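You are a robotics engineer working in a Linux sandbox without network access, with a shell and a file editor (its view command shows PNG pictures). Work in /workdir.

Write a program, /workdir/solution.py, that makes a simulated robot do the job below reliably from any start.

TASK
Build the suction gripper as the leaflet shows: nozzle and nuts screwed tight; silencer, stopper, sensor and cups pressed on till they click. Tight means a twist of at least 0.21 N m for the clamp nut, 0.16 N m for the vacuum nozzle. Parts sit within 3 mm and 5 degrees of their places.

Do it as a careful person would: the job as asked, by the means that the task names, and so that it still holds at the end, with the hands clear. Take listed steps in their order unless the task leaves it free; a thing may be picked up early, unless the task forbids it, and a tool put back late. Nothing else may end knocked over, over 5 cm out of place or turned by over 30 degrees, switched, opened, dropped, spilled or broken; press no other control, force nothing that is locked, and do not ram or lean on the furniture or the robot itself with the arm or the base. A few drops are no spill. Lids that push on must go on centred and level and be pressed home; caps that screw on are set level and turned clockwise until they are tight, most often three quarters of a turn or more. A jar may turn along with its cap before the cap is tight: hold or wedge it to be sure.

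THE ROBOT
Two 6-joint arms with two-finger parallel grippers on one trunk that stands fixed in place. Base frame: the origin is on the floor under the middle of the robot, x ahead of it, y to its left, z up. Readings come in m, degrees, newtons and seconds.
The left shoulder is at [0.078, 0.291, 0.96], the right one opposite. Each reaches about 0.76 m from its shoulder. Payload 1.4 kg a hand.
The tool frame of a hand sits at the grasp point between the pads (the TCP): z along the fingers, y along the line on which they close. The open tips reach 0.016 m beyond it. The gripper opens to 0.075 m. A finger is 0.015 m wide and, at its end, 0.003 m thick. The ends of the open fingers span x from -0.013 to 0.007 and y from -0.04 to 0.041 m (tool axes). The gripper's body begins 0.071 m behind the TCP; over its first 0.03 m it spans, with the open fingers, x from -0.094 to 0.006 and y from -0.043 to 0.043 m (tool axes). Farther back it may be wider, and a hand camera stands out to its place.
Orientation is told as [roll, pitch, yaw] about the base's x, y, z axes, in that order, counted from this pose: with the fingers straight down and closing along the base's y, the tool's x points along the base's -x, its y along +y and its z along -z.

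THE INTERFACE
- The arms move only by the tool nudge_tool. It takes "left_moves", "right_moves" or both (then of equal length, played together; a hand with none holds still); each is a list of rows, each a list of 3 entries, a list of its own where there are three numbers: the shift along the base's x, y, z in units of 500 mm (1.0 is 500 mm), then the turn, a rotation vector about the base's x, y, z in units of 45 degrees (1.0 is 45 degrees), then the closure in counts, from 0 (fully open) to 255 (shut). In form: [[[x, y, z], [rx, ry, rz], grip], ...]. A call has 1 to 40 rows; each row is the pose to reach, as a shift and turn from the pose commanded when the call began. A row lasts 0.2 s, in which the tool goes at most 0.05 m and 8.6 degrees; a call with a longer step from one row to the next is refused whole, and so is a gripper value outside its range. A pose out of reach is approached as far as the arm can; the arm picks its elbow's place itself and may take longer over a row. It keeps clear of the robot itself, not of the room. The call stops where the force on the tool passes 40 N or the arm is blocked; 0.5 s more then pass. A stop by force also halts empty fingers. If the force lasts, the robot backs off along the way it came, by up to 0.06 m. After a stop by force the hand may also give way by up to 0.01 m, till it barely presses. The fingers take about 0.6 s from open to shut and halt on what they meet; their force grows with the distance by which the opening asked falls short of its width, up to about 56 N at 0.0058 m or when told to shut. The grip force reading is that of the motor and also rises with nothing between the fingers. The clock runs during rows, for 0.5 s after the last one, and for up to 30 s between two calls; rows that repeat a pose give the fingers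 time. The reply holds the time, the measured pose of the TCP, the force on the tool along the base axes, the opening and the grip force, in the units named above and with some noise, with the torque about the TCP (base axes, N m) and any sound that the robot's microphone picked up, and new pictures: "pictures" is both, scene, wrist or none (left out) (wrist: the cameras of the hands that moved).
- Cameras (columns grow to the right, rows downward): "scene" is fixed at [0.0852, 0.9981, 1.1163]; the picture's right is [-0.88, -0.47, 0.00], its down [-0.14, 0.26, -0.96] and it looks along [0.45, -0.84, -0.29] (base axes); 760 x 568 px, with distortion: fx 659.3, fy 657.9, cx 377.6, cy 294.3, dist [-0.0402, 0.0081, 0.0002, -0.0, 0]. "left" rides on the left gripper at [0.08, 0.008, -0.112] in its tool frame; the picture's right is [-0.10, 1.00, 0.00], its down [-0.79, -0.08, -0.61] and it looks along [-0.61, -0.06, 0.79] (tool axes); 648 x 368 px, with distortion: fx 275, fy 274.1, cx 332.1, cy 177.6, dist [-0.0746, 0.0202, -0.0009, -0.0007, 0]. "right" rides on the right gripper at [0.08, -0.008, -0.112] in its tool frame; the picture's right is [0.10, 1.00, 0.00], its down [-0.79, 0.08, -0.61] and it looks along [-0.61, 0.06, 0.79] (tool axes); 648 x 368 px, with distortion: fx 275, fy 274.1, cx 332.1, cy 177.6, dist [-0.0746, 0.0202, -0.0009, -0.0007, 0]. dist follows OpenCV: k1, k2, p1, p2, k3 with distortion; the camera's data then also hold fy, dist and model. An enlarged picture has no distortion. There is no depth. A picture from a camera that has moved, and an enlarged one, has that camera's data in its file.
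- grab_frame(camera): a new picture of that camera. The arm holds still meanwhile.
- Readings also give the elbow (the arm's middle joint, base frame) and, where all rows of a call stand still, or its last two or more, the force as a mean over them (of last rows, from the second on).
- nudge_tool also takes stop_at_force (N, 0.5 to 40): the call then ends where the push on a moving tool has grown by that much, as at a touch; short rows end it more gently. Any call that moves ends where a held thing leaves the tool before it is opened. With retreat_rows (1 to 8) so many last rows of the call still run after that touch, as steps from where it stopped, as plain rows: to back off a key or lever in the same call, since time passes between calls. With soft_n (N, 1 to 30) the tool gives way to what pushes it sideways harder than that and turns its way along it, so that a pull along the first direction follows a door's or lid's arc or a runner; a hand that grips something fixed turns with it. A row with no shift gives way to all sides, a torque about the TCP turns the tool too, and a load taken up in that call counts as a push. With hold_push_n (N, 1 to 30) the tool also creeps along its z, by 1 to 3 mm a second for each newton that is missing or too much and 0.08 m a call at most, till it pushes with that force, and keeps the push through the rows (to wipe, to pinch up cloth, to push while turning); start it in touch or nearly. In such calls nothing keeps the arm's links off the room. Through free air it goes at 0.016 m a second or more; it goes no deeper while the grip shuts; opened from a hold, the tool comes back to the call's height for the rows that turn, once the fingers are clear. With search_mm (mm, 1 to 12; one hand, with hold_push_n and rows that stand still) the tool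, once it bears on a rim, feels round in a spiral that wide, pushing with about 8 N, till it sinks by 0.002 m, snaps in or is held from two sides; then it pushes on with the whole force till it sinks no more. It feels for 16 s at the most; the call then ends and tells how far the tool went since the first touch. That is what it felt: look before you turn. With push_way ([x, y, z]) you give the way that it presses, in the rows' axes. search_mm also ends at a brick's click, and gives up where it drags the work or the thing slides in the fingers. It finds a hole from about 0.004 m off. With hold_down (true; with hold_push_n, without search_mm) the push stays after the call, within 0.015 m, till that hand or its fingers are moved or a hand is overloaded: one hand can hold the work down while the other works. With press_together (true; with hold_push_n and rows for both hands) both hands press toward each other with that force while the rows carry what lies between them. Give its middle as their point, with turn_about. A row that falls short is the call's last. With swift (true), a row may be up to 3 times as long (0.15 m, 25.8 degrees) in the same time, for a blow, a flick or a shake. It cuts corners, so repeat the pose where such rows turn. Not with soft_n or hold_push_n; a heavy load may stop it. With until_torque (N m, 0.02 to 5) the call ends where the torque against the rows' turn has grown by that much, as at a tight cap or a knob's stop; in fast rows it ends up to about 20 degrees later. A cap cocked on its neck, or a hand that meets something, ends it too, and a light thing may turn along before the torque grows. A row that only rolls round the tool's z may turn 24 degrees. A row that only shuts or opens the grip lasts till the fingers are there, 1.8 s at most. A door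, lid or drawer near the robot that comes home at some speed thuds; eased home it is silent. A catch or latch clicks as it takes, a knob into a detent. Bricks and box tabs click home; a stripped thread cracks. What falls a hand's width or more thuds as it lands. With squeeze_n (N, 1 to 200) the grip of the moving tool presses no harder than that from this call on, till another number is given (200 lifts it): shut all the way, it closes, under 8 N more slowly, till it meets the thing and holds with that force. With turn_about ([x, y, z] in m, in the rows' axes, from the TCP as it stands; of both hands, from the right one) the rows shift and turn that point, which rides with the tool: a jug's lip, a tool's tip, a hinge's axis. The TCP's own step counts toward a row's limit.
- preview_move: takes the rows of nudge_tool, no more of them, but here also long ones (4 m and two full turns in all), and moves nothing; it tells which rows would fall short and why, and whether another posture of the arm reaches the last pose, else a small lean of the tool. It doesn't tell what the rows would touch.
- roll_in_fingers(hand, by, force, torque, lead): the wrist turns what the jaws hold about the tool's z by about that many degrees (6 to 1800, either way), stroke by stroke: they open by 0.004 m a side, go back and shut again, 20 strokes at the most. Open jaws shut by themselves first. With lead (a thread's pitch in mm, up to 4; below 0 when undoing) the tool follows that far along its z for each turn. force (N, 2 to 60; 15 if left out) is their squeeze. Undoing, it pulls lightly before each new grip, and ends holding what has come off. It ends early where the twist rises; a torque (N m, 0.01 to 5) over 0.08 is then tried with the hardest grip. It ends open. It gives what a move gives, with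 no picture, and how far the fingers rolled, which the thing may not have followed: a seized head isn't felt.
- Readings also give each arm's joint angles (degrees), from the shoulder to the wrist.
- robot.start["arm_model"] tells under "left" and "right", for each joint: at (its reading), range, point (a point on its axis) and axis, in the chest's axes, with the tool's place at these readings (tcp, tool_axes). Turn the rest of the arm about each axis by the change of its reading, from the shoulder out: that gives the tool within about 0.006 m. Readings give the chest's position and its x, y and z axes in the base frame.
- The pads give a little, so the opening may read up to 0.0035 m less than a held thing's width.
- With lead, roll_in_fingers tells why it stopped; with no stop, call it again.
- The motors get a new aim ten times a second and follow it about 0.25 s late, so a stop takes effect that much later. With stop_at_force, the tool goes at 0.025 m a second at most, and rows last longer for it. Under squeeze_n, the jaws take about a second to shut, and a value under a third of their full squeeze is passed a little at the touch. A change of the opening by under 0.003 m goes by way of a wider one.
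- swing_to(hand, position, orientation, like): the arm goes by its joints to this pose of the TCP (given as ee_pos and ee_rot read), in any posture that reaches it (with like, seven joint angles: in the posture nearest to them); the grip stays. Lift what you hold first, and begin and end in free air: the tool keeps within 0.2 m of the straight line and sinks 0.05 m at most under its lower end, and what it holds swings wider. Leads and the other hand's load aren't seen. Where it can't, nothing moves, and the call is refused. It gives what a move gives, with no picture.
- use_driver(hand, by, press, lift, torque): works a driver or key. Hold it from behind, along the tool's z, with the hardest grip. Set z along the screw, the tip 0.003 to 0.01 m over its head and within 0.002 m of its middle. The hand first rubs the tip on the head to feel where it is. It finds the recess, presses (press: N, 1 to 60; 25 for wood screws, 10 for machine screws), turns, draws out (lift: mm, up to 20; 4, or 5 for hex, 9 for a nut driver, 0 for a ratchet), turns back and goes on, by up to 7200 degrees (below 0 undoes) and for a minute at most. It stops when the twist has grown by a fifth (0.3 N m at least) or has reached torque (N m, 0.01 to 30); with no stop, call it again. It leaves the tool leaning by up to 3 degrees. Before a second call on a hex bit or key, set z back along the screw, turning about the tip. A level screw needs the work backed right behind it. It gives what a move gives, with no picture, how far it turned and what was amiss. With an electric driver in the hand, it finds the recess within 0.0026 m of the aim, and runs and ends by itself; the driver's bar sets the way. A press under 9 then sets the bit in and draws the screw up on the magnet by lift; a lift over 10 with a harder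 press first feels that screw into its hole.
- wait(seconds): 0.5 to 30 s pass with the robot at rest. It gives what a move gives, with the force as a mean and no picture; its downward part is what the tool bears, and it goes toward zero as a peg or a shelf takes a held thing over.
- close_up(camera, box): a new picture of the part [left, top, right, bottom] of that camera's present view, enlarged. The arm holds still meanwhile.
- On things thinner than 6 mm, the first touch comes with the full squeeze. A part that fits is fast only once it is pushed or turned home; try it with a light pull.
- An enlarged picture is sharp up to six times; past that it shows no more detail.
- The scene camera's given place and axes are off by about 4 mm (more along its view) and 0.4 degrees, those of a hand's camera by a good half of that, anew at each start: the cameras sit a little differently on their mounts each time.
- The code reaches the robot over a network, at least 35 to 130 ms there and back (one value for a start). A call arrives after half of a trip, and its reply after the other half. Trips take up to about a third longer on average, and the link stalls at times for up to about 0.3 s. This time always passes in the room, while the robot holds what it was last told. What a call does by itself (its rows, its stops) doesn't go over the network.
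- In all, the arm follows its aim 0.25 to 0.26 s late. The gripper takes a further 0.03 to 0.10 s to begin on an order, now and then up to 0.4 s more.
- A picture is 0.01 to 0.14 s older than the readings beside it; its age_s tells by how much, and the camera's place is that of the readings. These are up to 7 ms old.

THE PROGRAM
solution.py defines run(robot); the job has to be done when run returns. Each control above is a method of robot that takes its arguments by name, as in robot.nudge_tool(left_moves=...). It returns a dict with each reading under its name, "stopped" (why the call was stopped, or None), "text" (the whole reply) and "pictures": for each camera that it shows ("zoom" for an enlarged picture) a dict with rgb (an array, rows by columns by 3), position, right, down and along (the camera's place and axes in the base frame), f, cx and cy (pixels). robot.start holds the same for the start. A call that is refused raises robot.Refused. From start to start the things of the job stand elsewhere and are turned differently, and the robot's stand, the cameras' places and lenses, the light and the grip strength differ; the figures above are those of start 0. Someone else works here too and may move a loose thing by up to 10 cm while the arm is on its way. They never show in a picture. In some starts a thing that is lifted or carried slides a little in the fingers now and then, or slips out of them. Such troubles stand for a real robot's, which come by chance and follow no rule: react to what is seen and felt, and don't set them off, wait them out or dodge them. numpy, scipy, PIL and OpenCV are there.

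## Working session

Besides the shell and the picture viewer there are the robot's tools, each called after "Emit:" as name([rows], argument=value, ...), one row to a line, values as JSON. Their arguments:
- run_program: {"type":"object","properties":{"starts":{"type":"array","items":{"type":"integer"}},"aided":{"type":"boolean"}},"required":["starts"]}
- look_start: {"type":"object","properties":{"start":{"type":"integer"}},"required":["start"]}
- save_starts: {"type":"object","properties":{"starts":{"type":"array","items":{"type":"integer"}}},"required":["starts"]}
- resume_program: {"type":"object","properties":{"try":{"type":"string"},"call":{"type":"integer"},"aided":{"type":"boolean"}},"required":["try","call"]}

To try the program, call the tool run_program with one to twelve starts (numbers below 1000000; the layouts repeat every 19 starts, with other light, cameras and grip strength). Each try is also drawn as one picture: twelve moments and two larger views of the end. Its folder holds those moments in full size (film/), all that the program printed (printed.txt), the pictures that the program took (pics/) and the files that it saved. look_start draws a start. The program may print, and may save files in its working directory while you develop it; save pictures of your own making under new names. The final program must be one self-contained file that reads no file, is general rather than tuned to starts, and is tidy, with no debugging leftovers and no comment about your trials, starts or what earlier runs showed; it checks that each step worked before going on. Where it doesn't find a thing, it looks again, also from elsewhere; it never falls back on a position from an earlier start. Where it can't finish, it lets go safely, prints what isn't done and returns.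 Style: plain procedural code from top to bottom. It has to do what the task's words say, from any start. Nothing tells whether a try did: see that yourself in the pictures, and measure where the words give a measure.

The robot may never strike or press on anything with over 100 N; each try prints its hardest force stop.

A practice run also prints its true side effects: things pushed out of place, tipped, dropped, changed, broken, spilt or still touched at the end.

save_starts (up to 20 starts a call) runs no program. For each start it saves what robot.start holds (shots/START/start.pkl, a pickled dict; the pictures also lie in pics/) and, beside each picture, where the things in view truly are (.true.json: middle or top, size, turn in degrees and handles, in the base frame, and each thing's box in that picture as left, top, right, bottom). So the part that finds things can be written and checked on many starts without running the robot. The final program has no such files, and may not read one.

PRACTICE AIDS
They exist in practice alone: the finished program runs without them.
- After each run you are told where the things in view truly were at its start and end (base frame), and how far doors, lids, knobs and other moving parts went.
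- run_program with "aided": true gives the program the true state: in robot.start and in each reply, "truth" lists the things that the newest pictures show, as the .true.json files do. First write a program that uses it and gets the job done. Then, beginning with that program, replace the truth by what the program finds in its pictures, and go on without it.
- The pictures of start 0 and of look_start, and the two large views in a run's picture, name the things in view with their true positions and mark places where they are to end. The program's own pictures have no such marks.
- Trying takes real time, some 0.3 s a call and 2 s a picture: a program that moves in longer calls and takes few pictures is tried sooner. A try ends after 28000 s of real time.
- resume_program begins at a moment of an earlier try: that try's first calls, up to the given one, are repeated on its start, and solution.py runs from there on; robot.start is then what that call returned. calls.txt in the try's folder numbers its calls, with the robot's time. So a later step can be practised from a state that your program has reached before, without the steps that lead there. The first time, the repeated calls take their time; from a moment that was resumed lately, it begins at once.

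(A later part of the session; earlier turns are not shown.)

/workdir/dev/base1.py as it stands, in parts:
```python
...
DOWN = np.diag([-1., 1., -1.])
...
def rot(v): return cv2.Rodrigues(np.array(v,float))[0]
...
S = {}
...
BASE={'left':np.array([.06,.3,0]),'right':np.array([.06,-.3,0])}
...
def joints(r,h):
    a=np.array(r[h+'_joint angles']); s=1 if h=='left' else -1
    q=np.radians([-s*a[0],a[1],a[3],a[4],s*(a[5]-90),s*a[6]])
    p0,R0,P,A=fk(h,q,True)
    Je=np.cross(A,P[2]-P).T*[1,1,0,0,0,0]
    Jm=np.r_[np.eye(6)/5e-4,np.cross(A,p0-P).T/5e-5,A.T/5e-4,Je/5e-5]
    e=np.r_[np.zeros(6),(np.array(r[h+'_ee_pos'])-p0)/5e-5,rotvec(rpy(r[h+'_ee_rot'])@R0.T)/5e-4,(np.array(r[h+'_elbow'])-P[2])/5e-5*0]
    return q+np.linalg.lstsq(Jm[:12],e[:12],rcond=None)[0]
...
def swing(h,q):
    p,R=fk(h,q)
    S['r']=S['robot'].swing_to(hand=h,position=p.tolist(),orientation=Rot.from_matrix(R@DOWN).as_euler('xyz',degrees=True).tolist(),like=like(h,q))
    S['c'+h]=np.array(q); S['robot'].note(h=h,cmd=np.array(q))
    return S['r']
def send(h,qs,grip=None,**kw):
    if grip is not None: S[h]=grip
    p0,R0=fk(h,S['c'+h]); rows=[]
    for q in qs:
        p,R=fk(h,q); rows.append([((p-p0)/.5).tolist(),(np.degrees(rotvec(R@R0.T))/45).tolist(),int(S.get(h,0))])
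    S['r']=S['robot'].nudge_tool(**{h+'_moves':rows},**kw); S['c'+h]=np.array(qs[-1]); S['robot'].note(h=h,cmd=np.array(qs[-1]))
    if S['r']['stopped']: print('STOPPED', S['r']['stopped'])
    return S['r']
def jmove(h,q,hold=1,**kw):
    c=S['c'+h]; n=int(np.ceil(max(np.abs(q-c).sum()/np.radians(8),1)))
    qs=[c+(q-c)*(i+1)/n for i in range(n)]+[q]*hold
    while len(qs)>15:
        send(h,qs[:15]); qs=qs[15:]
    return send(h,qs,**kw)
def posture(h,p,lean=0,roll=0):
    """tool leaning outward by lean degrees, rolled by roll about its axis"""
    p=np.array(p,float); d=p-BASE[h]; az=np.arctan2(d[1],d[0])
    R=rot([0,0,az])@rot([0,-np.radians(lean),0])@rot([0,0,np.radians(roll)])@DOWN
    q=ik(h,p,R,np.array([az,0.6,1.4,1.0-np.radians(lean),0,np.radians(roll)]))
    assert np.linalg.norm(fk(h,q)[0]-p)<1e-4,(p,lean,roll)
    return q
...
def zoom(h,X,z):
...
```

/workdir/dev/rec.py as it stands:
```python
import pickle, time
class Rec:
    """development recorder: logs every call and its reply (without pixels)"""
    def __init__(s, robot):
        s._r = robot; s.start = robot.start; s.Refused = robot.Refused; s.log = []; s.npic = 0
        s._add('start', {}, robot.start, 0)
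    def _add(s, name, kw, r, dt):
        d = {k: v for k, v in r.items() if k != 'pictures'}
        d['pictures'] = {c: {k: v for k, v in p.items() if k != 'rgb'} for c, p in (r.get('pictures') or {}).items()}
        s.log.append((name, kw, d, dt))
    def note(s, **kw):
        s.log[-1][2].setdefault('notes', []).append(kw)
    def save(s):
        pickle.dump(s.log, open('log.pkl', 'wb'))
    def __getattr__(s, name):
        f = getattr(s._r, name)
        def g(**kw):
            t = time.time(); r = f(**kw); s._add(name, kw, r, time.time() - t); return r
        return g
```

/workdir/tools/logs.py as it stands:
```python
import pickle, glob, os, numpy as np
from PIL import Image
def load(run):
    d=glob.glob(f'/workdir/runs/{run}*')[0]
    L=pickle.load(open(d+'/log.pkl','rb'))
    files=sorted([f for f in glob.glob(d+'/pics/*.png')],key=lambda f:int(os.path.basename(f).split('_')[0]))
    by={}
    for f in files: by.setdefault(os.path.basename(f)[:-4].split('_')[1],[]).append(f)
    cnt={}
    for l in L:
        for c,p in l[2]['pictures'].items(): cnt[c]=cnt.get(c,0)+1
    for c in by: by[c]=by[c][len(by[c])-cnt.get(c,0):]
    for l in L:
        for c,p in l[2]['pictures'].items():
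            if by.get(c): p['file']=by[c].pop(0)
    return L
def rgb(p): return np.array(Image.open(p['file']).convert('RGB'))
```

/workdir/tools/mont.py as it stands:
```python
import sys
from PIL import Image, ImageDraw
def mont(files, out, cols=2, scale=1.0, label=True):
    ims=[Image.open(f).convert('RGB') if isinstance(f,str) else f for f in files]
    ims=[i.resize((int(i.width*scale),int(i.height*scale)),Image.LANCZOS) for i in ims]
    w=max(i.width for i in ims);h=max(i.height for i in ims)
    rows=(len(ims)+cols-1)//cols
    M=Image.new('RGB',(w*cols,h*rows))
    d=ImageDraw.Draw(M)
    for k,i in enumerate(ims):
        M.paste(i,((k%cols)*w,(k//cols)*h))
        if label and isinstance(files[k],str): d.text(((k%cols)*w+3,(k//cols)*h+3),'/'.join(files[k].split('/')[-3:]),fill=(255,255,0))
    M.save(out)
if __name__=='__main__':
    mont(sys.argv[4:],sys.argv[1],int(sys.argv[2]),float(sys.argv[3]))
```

View /tmp/m.png

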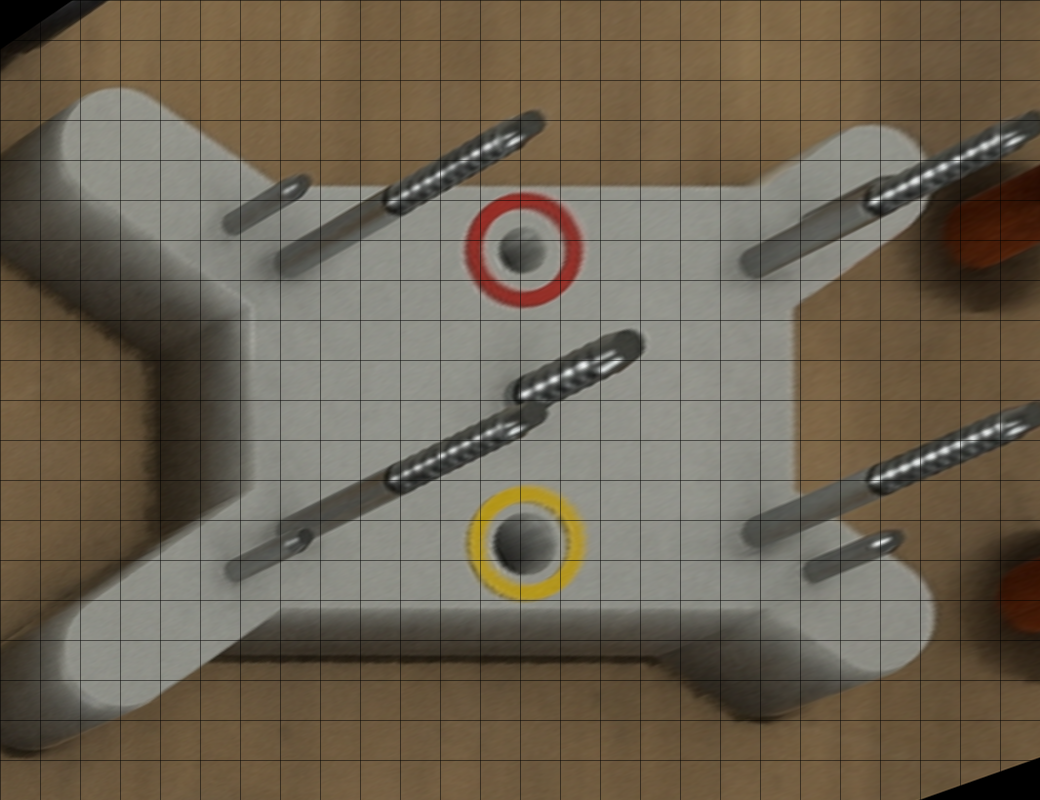

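View /tmp/m2.png

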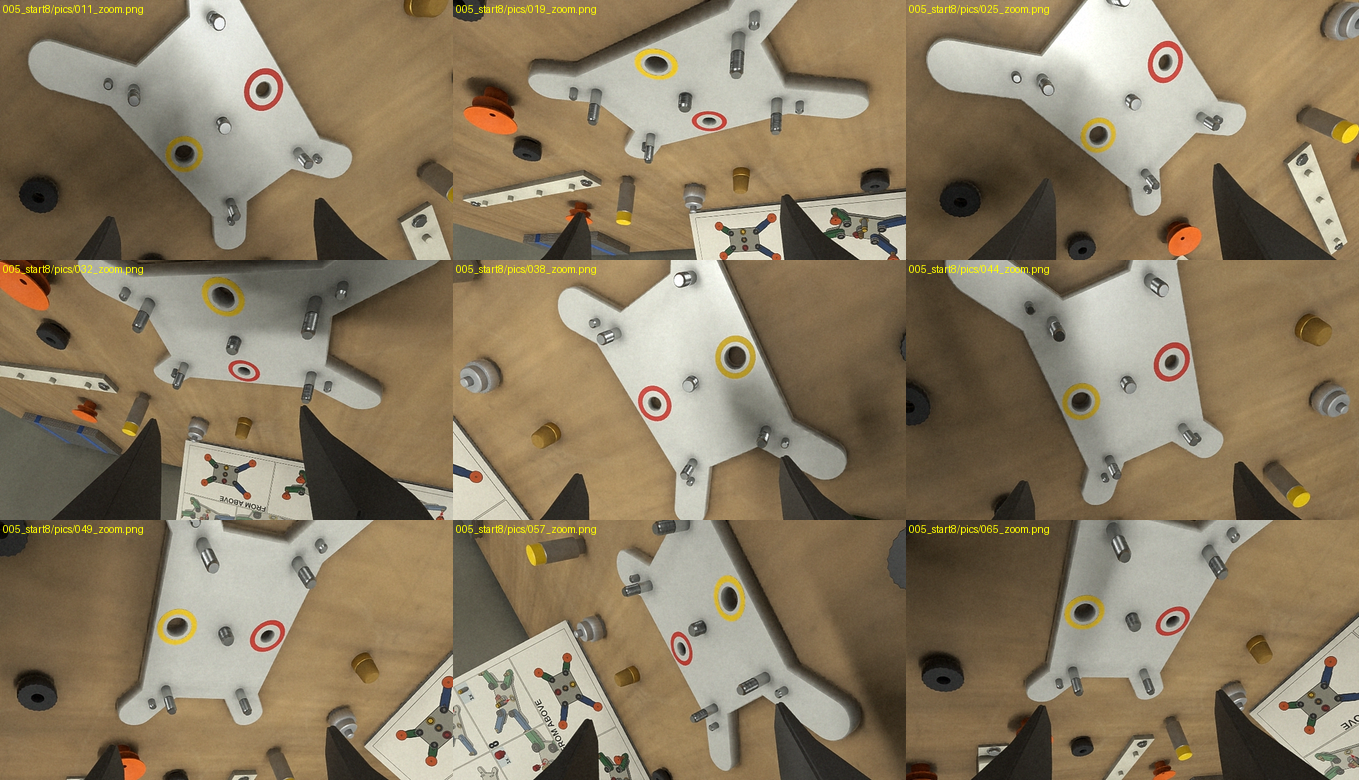

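```bash
cd /workdir && sed -i 's/np.abs(q-c).sum()\/np.radians(8)/np.abs((q-c)*[2,2,1.5,1,1,1]).sum()\/np.radians(8)/' dev/base1.py && cat >> dev/base1.py <<'EOF'
def aim(h,X,dist,lean,roll,up=0.25,zmin=0.835):
    X=np.array(X); p=X.copy()
    sg=1 if h=='left' else -1
    d=np.array([-.61,-.06*sg,.79])-up*np.array([-.79,-.08*sg,-.61]); d/=np.linalg.norm(d)
    for i in range(8):
        e=p-BASE[h]; az=np.arctan2(e[1],e[0])
        R=rot([0,0,az])@rot([0,-np.radians(lean),0])@rot([0,0,np.radians(roll)])@DOWN
        p=X-R@(np.array([.08,.008*sg,-.112])+d*dist)
    q=posture(h,p,lean,roll); D=np.degrees(q)
    assert p[2]>zmin and 30<D[2]<165 and abs(D[3])<78 and -20<D[1]<110,(p,D)
    return q
EOF
cat dev/rec.py dev/base1.py > solution.py; cat >> solution.py <<'EOF'
def run(robot):
    robot = Rec(robot); S['robot']=robot; S['r']=robot.start
    T=robot.start['truth']+[dict(name='blanking stopper',centre=[0.537, -0.246, 0.752],yaw=0)]
    up=lambda q:q-np.radians([0,15,0,0,0,0])
    try:
        park={h:posture(h,[0.25,0.3*s,0.99]) for h,s in (('left',1),('right',-1))}
        for h in park: swing(h,park[h])
        for t in T: zoom('scene',t['centre'],6); robot.note(what=t['name'],h='scene',t=t)
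        for i,h in ((1,'left'),(4,'left'),(5,'left'),(10,'right'),(13,'right'),(14,'right'),(15,'right'),(16,'right')):
            t=T[i]
            for lean,roll,dist in ((0,0,.185),(0,70,.185),(15,-40,0.19),(25,0,0.21),(45,0,0.25),(20,90,.2)):
                try: q=aim(h,t['centre'],dist,lean,roll,0.35,0.815)
                except AssertionError: continue
                jmove(h,up(S['c'+h]));jmove(h,up(q)); jmove(h,q,hold=3)
                zoom(h,t['centre'],2.2 if i<5 else 3); robot.note(what=t['name'],h=h,t=t)
        for h in park:
            jmove(h,up(S['c'+h]));jmove(h,park[h])
            for g in (0,60,120,170,210,255):
                send(h,[park[h]]*4,grip=g); print(g,S['r'][h+'_grip_width'],end='; ')
                zoom(h,S['r'][h+'_ee_pos'],3); robot.note(what='fingers',h=h)
                zoom(h,S['r'][h+'_ee_pos'],1); robot.note(what='fingers',h=h)
    finally:
        robot.save()
EOF
```

```text
(no output)
```

Emit:
run_program(starts=[2], aided=true)

```text
start 2: the program ran to its end; ended at 450 s after 270 calls; force stops 0; side effects: none; picture: runs/006_start2/film.png
truly, at the start (base frame, m): hub plate middle [0.555, 0.071, 0.759], turned 166.0 degrees; long arm middle [0.508, 0.214, 0.76], turned -1.0 degrees; long arm middle [0.547, 0.409, 0.76], turned 97.0 degrees; short arm middle [0.665, 0.3, 0.76], turned 85.0 degrees; short arm middle [0.561, 0.276, 0.76], turned -25.0 degrees; clamp nut middle [0.42, 0.27, 0.747], turned -26.0 degrees; suction cup middle [0.657, -0.086, 0.753], turned -92.0 degrees; clamp nut middle [0.443, 0.329, 0.747], turned -67.0 degrees; suction cup middle [0.679, -0.204, 0.753], turned -135.0 degrees; clamp nut middle [0.395, 0.061, 0.747], turned 101.0 degrees; suction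 cup middle [0.34, -0.176, 0.753], turned 169.0 degrees; clamp nut middle [0.505, -0.088, 0.747], turned -75.0 degrees; suction cup middle [0.492, -0.359, 0.753], turned 85.0 degrees; vacuum nozzle middle [0.383, -0.048, 0.757], turned -162.0 degrees; silencer middle [0.507, -0.292, 0.752], turned 167.0 degrees; sheet sensor middle [0.483, -0.204, 0.769], turned 128.0 degrees
truly, at the end (base frame, m): hub plate middle [0.555, 0.071, 0.759], turned 166.0 degrees; long arm middle [0.508, 0.214, 0.76], turned -1.0 degrees; long arm middle [0.547, 0.409, 0.76], turned 97.0 degrees; short arm middle [0.665, 0.3, 0.76], turned 85.0 degrees; short arm middle [0.561, 0.276, 0.76], turned -25.0 degrees; clamp nut middle [0.42, 0.27, 0.747], turned -26.0 degrees; suction cup middle [0.657, -0.086, 0.753], turned -92.0 degrees; clamp nut middle [0.443, 0.329, 0.747], turned -67.0 degrees; suction cup middle [0.679, -0.204, 0.753], turned -135.0 degrees; clamp nut middle [0.395, 0.061, 0.747], turned 101.0 degrees; suction cup middle [0.34, -0.176, 0.753], turned 169.0 degrees; clamp nut middle [0.505, -0.088, 0.747], turned -75.0 degrees; suction cup middle [0.492, -0.359, 0.753], turned 85.0 degrees; vacuum nozzle middle [0.383, -0.048, 0.757], turned -162.0 degrees; silencer middle [0.507, -0.292, 0.752], turned 167.0 degrees; sheet sensor middle [0.483, -0.204, 0.769], turned 128.0 degrees
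0 0.075; 60 0.057; 120 0.04; 170 0.0251; 210 0.0131; 255 0.0; 0 0.075; 60 0.057; 120 0.04; 170 0.0251; 210 0.0131; 255 0.0;
```

```bash
cd /workdir && python3 - <<'EOF'
import sys; sys.path[:0]=['tools','dev']
from base1 import *; from logs import *
from mont import mont
L=load('006_start2')
print([t for l in L for t in l[2].get('truth',[]) if 'stopper' in t['name']][:1])
ims=[]
sc=[l for l in L if l[0]=='close_up' and l[1]['camera']=='scene']
for i in (11,12,13,14,15,16):
    l=sc[i];p=l[2]['pictures']['zoom'];t=l[2]['notes'][0]['t'];im=rgb(p)
    R=np.c_[p['right'],p['down'],p['along']];c=np.array(p['position'])
    o=np.array(t['centre']);o[2]=.74;d=o-c;e=np.cross(d,[0,0,1]);e/=np.linalg.norm(e)
    print(t['name'],np.degrees(np.arcsin(d[2]/np.linalg.norm(d))))
    g=np.mgrid[70:-20:-.125,-30:30:.125]/1000
    X=o+g[0][...,None]*[0,0,1]+g[1][...,None]*e;x=(X-c)@R
    out=cv2.remap(im,(x[...,0]/x[...,2]*p['f']+p['cx']).astype('f4'),(x[...,1]/x[...,2]*p['f']+p['cy']).astype('f4'),cv2.INTER_CUBIC)
    out=(255*(out/255.)**.7).astype('u1')
    out[::40,::4]=255;out[::4,::40]=255
    ims.append(Image.fromarray(out if i==15 else out[240:]))
mont([ims[i] for i in (0,1,2,3,5,4)],'/tmp/m.png',3,1)
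a=np.array(Image.open('/tmp/m.png'));Image.fromarray(np.r_[a[:480],a[720:]]).save('/tmp/m.png')
EOF
```

```text
[]
clamp nut -24.317452584911713
suction cup -32.02161613861696
vacuum nozzle -24.852296567780755
silencer -29.571532744939997
sheet sensor -27.603836245642462
blanking stopper -27.608544988550353
```

View /tmp/m.png

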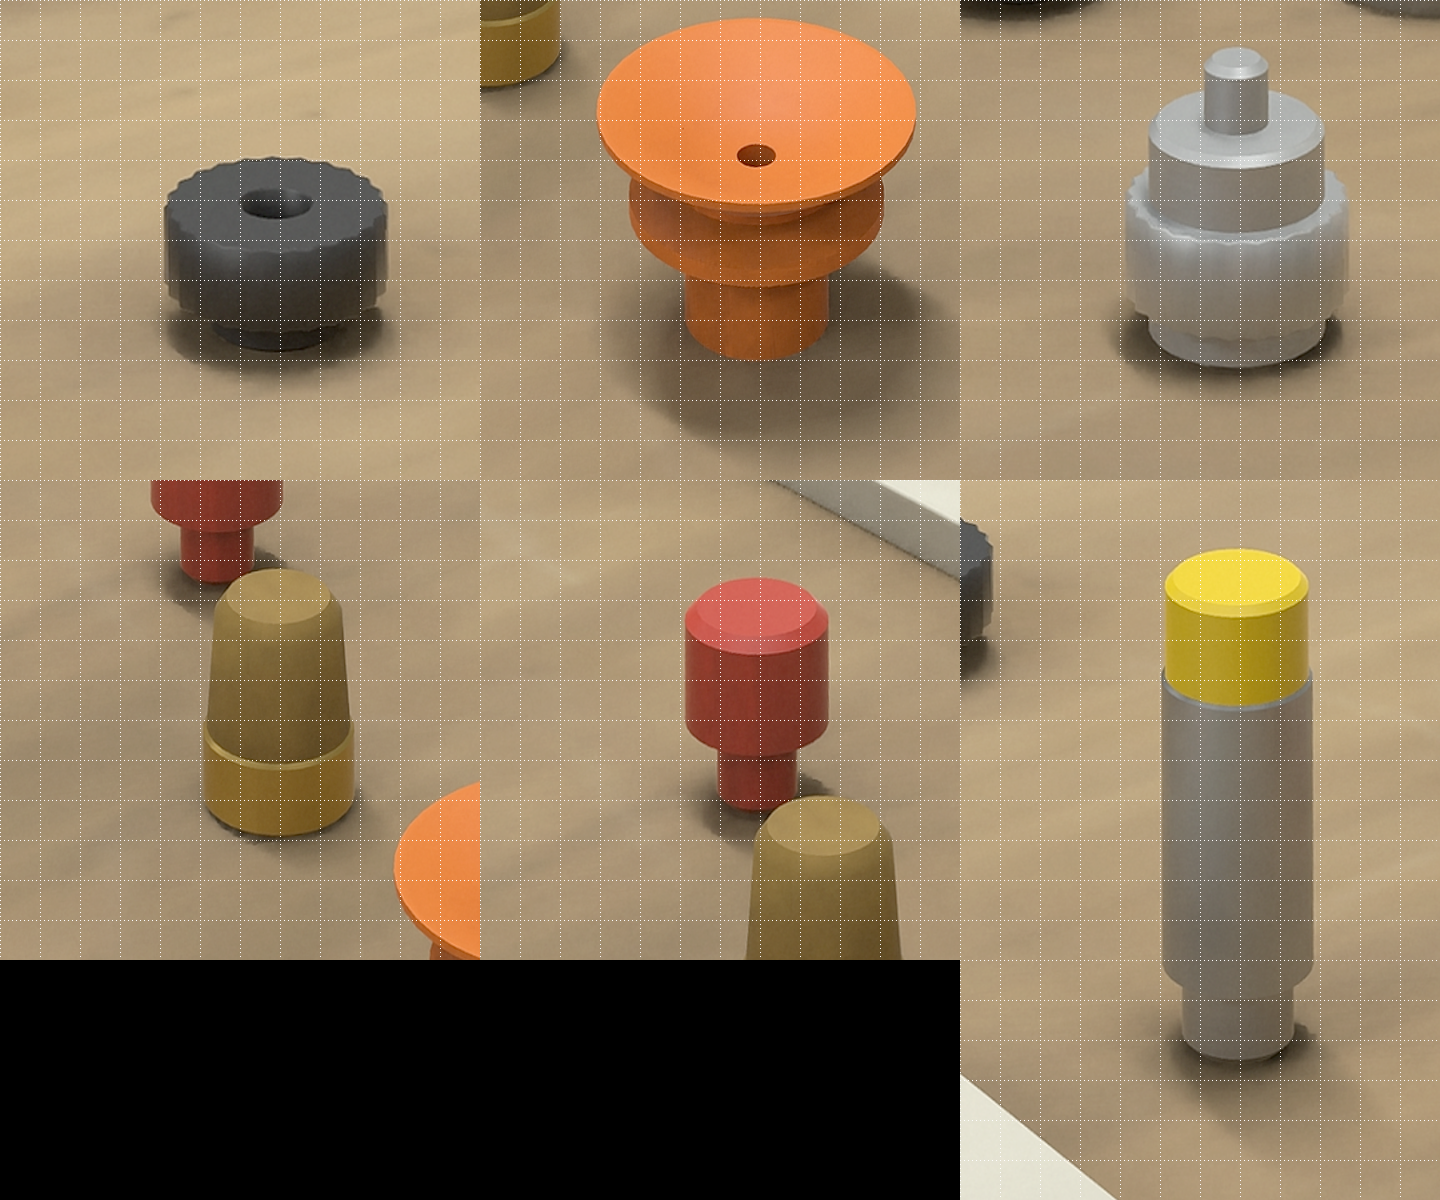

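```bash
cd /workdir && mkdir -p src && cat > src/10_geometry.py <<'EOF'
import cv2
import numpy as np
from scipy.spatial.transform import Rotation

cv2.setNumThreads(1)
MM = 0.001
DEG = np.pi / 180
BENCH = 0.74
UP = np.array([0.0, 0.0, 1.0])
HANDS = ("left", "right")
SIDE = {"left": 1, "right": -1}
OTHER = {"left": "right", "right": "left"}


# ---------------------------------------------------------------- poses (4 x 4 matrices)

def turn(vector):
    return cv2.Rodrigues(np.array(vector, float))[0]


def turn_vector(R):
    return Rotation.from_matrix(R).as_rotvec()


def pose(position, R=np.eye(3)):
    T = np.eye(4)
    T[:3, :3], T[:3, 3] = R, position
    return T


def flat_pose(x, y, z=BENCH, yaw=0.0):
    return pose([x, y, z], turn(UP * yaw))


def inverse(T):
    return pose(-T[:3, :3].T @ T[:3, 3], T[:3, :3].T)


def apply(T, points):
    return np.asarray(points) @ T[:3, :3].T + T[:3, 3]


def shifted(T, shift):
    return pose(T[:3, 3] + shift, T[:3, :3])


def nudged(T, twist):
    return pose(T[:3, 3] + twist[:3], turn(twist[3:]) @ T[:3, :3])


def difference(A, B):
    """The shift and turn (base axes) that take pose B to pose A."""
    return np.r_[A[:3, 3] - B[:3, 3], turn_vector(A[:3, :3] @ B[:3, :3].T)]


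def norm(v):
    return np.linalg.norm(v, axis=-1)


def unit(v):
    return v / (norm(v)[..., None] + 1e-12)


def yaw_of(T):
    return np.arctan2(T[1, 0], T[0, 0])


def angle_between(a, b):
    return np.arccos(np.clip(a @ b, -1, 1))


def wrapped(angle):
    return (angle + np.pi) % (2 * np.pi) - np.pi
EOF
cat > src/20_models.py <<'EOF'


# ---------------------------------------------------------------- the parts' shapes (mm)

def solid(colour, profile, at=(0, 0), half=(0, 0), yaw=0.0, creases=()):
    """A profile of (radius, height) swept round a point, line or rectangle; creases are its rings that show as lines."""
    profile = np.array(profile, float) * MM
    hx, hy = np.array(half) * MM
    corners = np.array([[hx, hy], [-hx, hy], [-hx, -hy], [hx, -hy], [hx, hy]])
    steps = int(np.clip(profile[:, 0].max() / MM * 1.3, 4, 18))
    core, out = [], []
    for k in range(4):
        for a in (k + (np.arange(steps) + 0.5) / steps) * np.pi / 2:
            core.append(corners[k])
            out.append([np.cos(a), np.sin(a)])
        n = int(norm(corners[k + 1] - corners[k]) / (2 * MM))
        for s in (np.arange(n) + 0.5) / max(n, 1):
            core.append(corners[k] + s * (corners[k + 1] - corners[k]))
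            out.append([np.cos((k + 1) * np.pi / 2), np.sin((k + 1) * np.pi / 2)])
    pad = ((0, 0), (0, 1))
    return dict(colour=colour, profile=profile, half=np.array([hx, hy]), creases=creases,
                frame=flat_pose(at[0] * MM, at[1] * MM, 0, yaw), core=np.pad(core, pad), out=np.pad(out, pad))


def ring(colour, radius, height, at=(0, 0)):
    """A circle on a flat face: a hole's mouth or the edge of a painted mark."""
    return solid(colour, [(radius, height)], at, creases=(0,))


PLATE, ARM_THICK, PIN_STEP = 12.0, 14.0, 17.0
RING_Y = 36.5
STUDS = [(-58, 34, 145), (-58, -34, -145), (58, 34, 35), (58, -34, -35)]
POST = {"long": 94.0, "short": 64.0}


def hub_shape():
    shape = [solid("white", [(0.1, 0), (0.1, PLATE)], half=(68, 53), creases=(1,)),
             solid("steel", [(5, PLATE), (5, 23), (4, 24)]),
             ring("red", 14.5, PLATE, (0, RING_Y)), ring("white", 11, PLATE, (0, RING_Y)),
             ring("yellow", 14.5, PLATE, (0, -RING_Y)), ring("white", 11, PLATE, (0, -RING_Y))]
    for (x, y, yaw), leg in zip(STUDS, (52, 52, 36.5, 36.5)):
        way = np.array([np.cos(yaw * DEG), np.sin(yaw * DEG)])
        shape += [solid("white", [(15, 0), (15, PLATE)], (x, y) + way * leg / 2, (leg / 2, 0), yaw * DEG, (1,)),
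                  solid("steel", [(4, PLATE), (4, 37), (3, 38)], (x, y)),
                  solid("steel", [(3, PLATE), (3, 19), (2, 20)], (x, y) + way * PIN_STEP)]
    return shape


def arm_shape(colour, post):
    return [solid(colour, [(13, 0), (13, ARM_THICK)], (post / 2, 0), (post / 2, 0)),
            ring("any", 4.7, ARM_THICK), ring("any", 3.7, ARM_THICK, (PIN_STEP, 0)),
            solid("brass", [(7.5, ARM_THICK), (7.5, 29), (4, 30), (4, 39), (3, 40)], (post, 0))]


SHAPES = {
    "hub": hub_shape(),
    "long": arm_shape("blue", POST["long"]),
    "short": arm_shape("green", POST["short"]),
    "nut": [solid("black", [(9, 0), (9, 5), (13.7, 5), (13.7, 15)]), ring("any", 4.6, 15)],
    "nozzle": [solid("steel", [(11, 0), (11, 5), (13.7, 5), (13.7, 17), (11, 17), (11, 25), (10, 26), (4, 26), (4, 33), (3, 34)])],
    "silencer": [solid("brass", [(9.5, 0), (9.5, 8), (9, 8.5), (8.1, 23), (6.5, 25)], creases=(4,))],
    "stopper": [solid("red", [(4, 0), (5, 1), (5, 10), (9, 10), (9, 22.5), (7.5, 24)])],
    "sensor": [solid("steel", [(6, 0), (7, 1), (7, 10), (9.5, 10), (9.5, 46)]), solid("yellow", [(9, 46), (9, 57), (8, 58)], creases=(0,))],
    "cup": [solid("orange", [(9, 0), (9, 11), (16, 13.5), (16, 15), (10, 18), (20, 25), (20, 26)], creases=(6,)), ring("any", 2.5, 20)],
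}


def inside(part, points, margin):
    """Which points (in the solid's own frame) lie more than the margin deep in it."""
    r, z = part["profile"].T
    gap = np.abs(points[..., :2]) - part["half"]
    away = norm(np.maximum(gap, 0)) + np.minimum(gap.max(-1), 0)
    height = points[..., 2]
    return (height > z[0] + margin) & (height < z[-1] - margin) & (away < np.interp(height, z, r) - margin)


def hidden(points, eye, things):
    """Which points the things, a list of (kind, pose), hide from the eye."""
    out = np.zeros(len(points), bool)
    for kind, T in things:
        for part in SHAPES[kind]:
            r, z = part["profile"].T
            if len(z) < 2:
                continue
            back = inverse(T @ part["frame"])
            start = apply(back, points)
            way = unit(apply(back, eye) - start) + 1e-9
            size = part["half"] + r.max()
            a, b = (np.r_[-size, z[0]] - start) / way, (np.r_[size, z[-1]] - start) / way
            near, far = np.maximum(np.minimum(a, b).max(1), 0), np.maximum(a, b).min(1)
            hit = np.flatnonzero((far > near) & ~out)
            along = near[hit, None] + (far - near)[hit, None] * np.linspace(0.02, 0.98, 25)
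            out[hit] = inside(part, start[hit, None] + way[hit, None] * along[..., None], 0.12 * MM).any(1)
    return out


def outline(kind, eye):
    """Points on the edges that a part shows to an eye (both in the part's frame): place, tangent, outward way, colour."""
    rows, colours = [], []
    for part in SHAPES[kind]:
        profile, core, out = part["profile"], part["core"], part["out"]
        seen_from = apply(inverse(part["frame"]), eye)
        rings = core + profile[:, :1, None] * out + profile[:, 1:, None] * UP
        slopes = np.vstack([[1, 0], unit(np.diff(profile, axis=0)), [-1, 0]])
        normals = slopes[:, 1:, None] * out - slopes[:, :1, None] * UP
        found = []
        for i, points in enumerate(rings):
            sight = unit(seen_from - points)
            below, above = (sight * normals[i]).sum(1), (sight * normals[i + 1]).sum(1)
            convex = slopes[i, 0] * slopes[i + 1, 1] - slopes[i, 1] * slopes[i + 1, 0] > 0
            rim = (below * above < 0) & convex
            keep = rim | ((above > 0.1) & (i in part["creases"]))
            outward = np.where(rim[:, None], normals[i] + normals[i + 1], out if i == len(rings) - 1 else -UP)
            found.append(np.stack([points, np.cross(UP, out), outward], 1)[keep])
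            length = norm(profile[min(i + 1, len(profile) - 1)] - profile[i])
            if length > 2 * MM and profile[i, 0] > MM:
                for j in np.flatnonzero(above * np.roll(above, 1) < 0):
                    w = above[j] / (above[j] - above[j - 1])
                    low, high, normal = ((1 - w) * v[j] + w * v[j - 1] for v in (points, rings[i + 1], normals[i + 1]))
                    n = int(length / (1.2 * MM))
                    found.append(np.array([[low + (high - low) * (k + 0.5) / n, unit(high - low), normal] for k in range(n)]))
        found = np.concatenate(found) @ part["frame"][:3, :3].T
        found[:, 0] += part["frame"][:3, 3]
        if part["half"].any():
            for neighbour in SHAPES[kind]:
                if neighbour is not part and neighbour["half"].any():
                    found = found[~inside(neighbour, apply(inverse(neighbour["frame"]), found[:, 0]), -MM)]
        rows.append(found)
        colours += [part["colour"]] * len(found)
    return np.concatenate(rows), np.array(colours)
EOF
cat > dev/vis0.py <<'EOF'
def picture_of(p, rgb, T=None):
    if T is None: T = pose(p['position'], Rotation.from_matrix(np.c_[p['right'], p['down'], p['along']]).as_matrix())
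    return dict(T=T, f=p['f'], c=np.array([p['cx'], p['cy']]), rgb=rgb, img=cv2.GaussianBlur(rgb.astype('f4'), (0, 0), 0.7))
def project(pic, X):
    x = apply(inverse(pic['T']), X); return x[..., :2] / x[..., 2:] * pic['f'] + pic['c']
def sample(img, uv):
    return cv2.remap(img, uv[..., 0].astype('f4'), uv[..., 1].astype('f4'), cv2.INTER_LINEAR, borderMode=cv2.BORDER_REPLICATE)
def edges(pic, kind, T, others=()):
    E, col = outline(kind, apply(inverse(T), pic['T'][:3, 3]))
    X = apply(T, E[:, 0]); k = ~hidden(X, pic['T'][:3, 3], [(kind, T)] + list(others))
    E, col, X = E[k], col[k], X[k]
    uv = project(pic, X); t = unit(project(pic, X + 1e-4 * E[:, 1] @ T[:3, :3].T) - uv); n = t[:, ::-1] * [1, -1]
    n *= np.sign(((project(pic, X + 1e-4 * E[:, 2] @ T[:3, :3].T) - uv) * n).sum(1))[:, None]
    return E[:, 0], uv, n, col
def match(pic, uv, n, reach):
    s = np.arange(-reach - 1, reach + 1.01, 0.5); t = n[:, ::-1] * [1, -1]
    P = sum(sample(pic['img'], uv[:, None] + n[:, None] * s[:, None] + t[:, None] * k) for k in (-1.5, 0, 1.5)) / 3
    g = norm(P[:, 2:] - P[:, :-2]); s = s[1:-1]
    peak = (g[:, 1:-1] >= g[:, 2:]) & (g[:, 1:-1] > g[:, :-2])
    sc = peak * np.minimum(g[:, 1:-1], 25) * np.exp(-0.5 * (s[1:-1] / (0.7 * reach)) ** 2)
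    j = sc.argmax(1) + 1; i = np.arange(len(uv)); a, b, c = g[i, j - 1], g[i, j], g[i, j + 1]
    d = s[j] + 0.25 * np.clip((c - a) / (2 * b - a - c + 1e-6), -1, 1)
    H, W = pic['img'].shape[:2]
    w = np.clip((b - 3) / 8, 0, 1) * (sc.max(1) > 0) * ((uv > 3) & (uv < [W - 4, H - 4])).all(1)
    return d, w
def refine(pic, kind, T, sig, reaches=(12, 8, 5, 3, 2, 2)):
    T0 = T
    for reach in reaches:
        X, uv, n, col = edges(pic, kind, T); d, w = match(pic, uv, n, reach); goal = uv + n * d[:, None]
        for it in range(4):
            res = lambda T: ((goal - project(pic, apply(T, X))) * n).sum(1)
            r = res(T); J = np.array([(r - res(nudged(T, e * 1e-5))) / 1e-5 for e in np.eye(6)]).T
            ww = w / (1 + (r / (0.25 * reach)) ** 2) ** 2 / reach ** 2
            T = nudged(T, np.linalg.solve(J.T * ww @ J + np.diag(1 / sig ** 2), J.T @ (ww * r) + difference(T0, T) / sig ** 2))
    H, W = pic['img'].shape[:2]
    return T, (w * (np.abs(r) < 1)).sum() / max(1, ((uv > 3) & (uv < [W - 4, H - 4])).all(1).sum()), J.T * ww @ J
def coarse(pic, kind, Ts, span, shrink):
    im = cv2.GaussianBlur(cv2.resize(pic['img'], None, fx=1 / shrink, fy=1 / shrink, interpolation=cv2.INTER_AREA), (0, 0), 0.7)
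    gx, gy = cv2.Sobel(im, -1, 1, 0) / 8, cv2.Sobel(im, -1, 0, 1) / 8; m = span // shrink
    tot = (gx ** 2 + gy ** 2).sum(2)
    maps = [np.pad((((gx * np.cos(a) + gy * np.sin(a)) ** 2).sum(2) / (tot + 15)) ** 3, 2 * m, constant_values=0.2) for a in np.arange(12) * np.pi / 12]
    best = (-1,)
    for T in Ts:
        X, uv, n, col = edges(pic, kind, T); u = np.rint((uv + .5) / shrink - .5).astype(int) + m
        b = np.rint(np.arctan2(n[:, 1], n[:, 0]) * 12 / np.pi).astype(int) % 12
        acc = np.zeros((2 * m + 1, 2 * m + 1), 'f4'); c = 0
        for (x, y), k in zip(u, b):
            if x >= 0 and y >= 0 and maps[k][y:y + 2 * m + 1, x:x + 2 * m + 1].shape == acc.shape: acc += maps[k][y:y + 2 * m + 1, x:x + 2 * m + 1]; c += 1
        y, x = np.unravel_index(acc.argmax(), acc.shape)
        if acc.max() / max(c,1) > best[0]:
            z = apply(inverse(pic['T']), T[:3, 3]); z2 = z + np.r_[x - m, y - m, 0] * shrink / pic['f'] * z[2]
            Q = pose([0, 0, 0], turn(np.cross(unit(z), unit(z2))))
            best = (acc.max() / c, pic['T'] @ Q @ inverse(pic['T']) @ T)
    return best
def overlay(pic, things, k=1, crop=None):
    im = cv2.resize((255*(pic['rgb']/255.)**.75).astype('u1'), None, fx=k, fy=k, interpolation=cv2.INTER_CUBIC); U=[]
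    for kind, T in things:
        for u in (edges(pic, kind, T, things)[1] + .5) * k - .5:
            U.append(u); cv2.circle(im, tuple(np.rint(u).astype(int)), 0 if k<2 else 1, (0, 255, 255), -1)
    if crop: im = cv2.getRectSubPix(im, crop, tuple(np.rint((np.min(U,0)+np.max(U,0))/2)+.5))
    return im
EOF
cat > tools/env0.py <<'EOF'
import os; os.environ['OMP_NUM_THREADS']=os.environ['OPENBLAS_NUM_THREADS']='1'
import sys; sys.path[:0]=['/workdir/tools','/workdir/dev']
from logs import *; from mont import mont
import base1
for f in ('src/10_geometry.py','src/20_models.py','dev/vis0.py'): exec(open('/workdir/'+f).read())
np.set_printoptions(precision=2,suppress=True,linewidth=190)
KIND={'hub plate':'hub','long arm':'long','short arm':'short','clamp nut':'nut','suction cup':'cup','vacuum nozzle':'nozzle','silencer':'silencer','sheet sensor':'sensor','blanking stopper':'stopper'}
def true_pose(t):
    k=KIND[t['name']]; T=flat_pose(*t['centre'][:2],yaw=t['yaw']*DEG)
    return k,T@pose([{'hub':.0063,'long':-.047,'short':-.032}.get(k,0),0,0])
EOF
cat > /tmp/a.py <<'EOF'
exec(open('/workdir/tools/env0.py').read())
L=load('005_start8'); k,T0=true_pose(L[0][2]['truth'][0]); out=[];ims=[]
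import time;t0=time.time()
for i,l in enumerate(L):
    n=l[2].get('notes',[{}])[0]
    if n.get('what')!='hub':continue
    p=l[2]['pictures']['zoom'];pic=picture_of(p,rgb(p))
    s,T=coarse(pic,'hub',[nudged(T0,np.r_[0,0,z,0,0,a*DEG]) for a in (-3,0,3) for z in (0,.012)],80,4)
    T,q,I=refine(pic,'hub',T,np.r_[[.03]*3,[.1]*3])
    out.append(dict(i=i,h=n['h'],T=T,cam=pic['T'],q=base1.joints(L[i-1][2],n['h']),cmd=L[i-1][2]['notes'][0]['cmd'],qual=q,I=I))
    if len(out)%9==0: print(i,n['h'],round(s,2),round(q,2),difference(T,T0)*[1e3,1e3,1e3,57.3,57.3,57.3])
    if len(out) in (1,2,5,7): ims.append(Image.fromarray(overlay(pic,[('hub',T)],1.5)))
print(time.time()-t0,np.array([o['qual'] for o in out]))
pickle.dump(out,open('/tmp/hubfits.pkl','wb'));mont(ims,'/tmp/m.png',2)
EOF
python3 /tmp/a.py
```

```text
52 left 0.58 0.81 [ 2.93 11.44 -8.48  4.22  0.17 -4.39]
96 left 0.47 0.44 [  2.85   9.04 -17.64   3.88   1.58  -2.58]
137 left 0.56 0.75 [ 0.36 13.27 -1.32  3.75  1.   -5.03]
166 left 0.56 0.71 [-0.96 10.76 -2.92  2.44  0.79 -5.04]
184 left 0.5 0.49 [-2.54 13.54  1.96  4.7   3.6  -3.79]
202 left 0.53 0.69 [-0.38 13.14 -3.76  3.15  0.44 -4.8 ]
251 right 0.63 0.82 [-3.04  4.61  0.92  1.67  1.76 -0.74]
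296 right 0.63 0.71 [-1.11  2.11  1.93  1.56  1.2  -1.8 ]
340 right 0.62 0.72 [-0.76  1.89  1.95  1.43  0.92 -1.96]
372 right 0.74 0.73 [-1.18  1.37  3.8   0.89  0.84 -2.02]
390 right 0.66 0.74 [-2.69  2.28  3.04  0.61  0.93 -2.03]
408 right 0.68 0.72 [-2.7   1.81  2.78  0.72  1.07 -2.04]
43.292888879776 [0.73 0.76 0.71 0.78 0.74 0.72 0.79 0.76 0.81 0.7  0.63 0.79 0.69 0.71 0.72 0.76 0.76 0.44 0.73 0.75 0.74 0.75 0.76 0.76 0.77 0.73 0.75 0.73 0.77 0.8  0.7  0.7  0.47 0.58 0.67 0.71 0.69
 0.69 0.69 0.69 0.53 0.69 0.71 0.67 0.49 0.69 0.62 0.53 0.56 0.52 0.51 0.54 0.68 0.69 0.83 0.72 0.74 0.71 0.69 0.74 0.76 0.73 0.82 0.74 0.78 0.72 0.81 0.81 0.73 0.82 0.76 0.71 0.72 0.72
 0.72 0.73 0.73 0.71 0.73 0.7  0.72 0.73 0.82 0.75 0.7  0.7  0.74 0.73 0.72 0.73 0.72 0.73 0.71 0.72 0.75 0.72 0.72 0.71 0.74 0.71 0.72 0.74 0.7  0.71 0.7  0.7  0.73 0.72]
```

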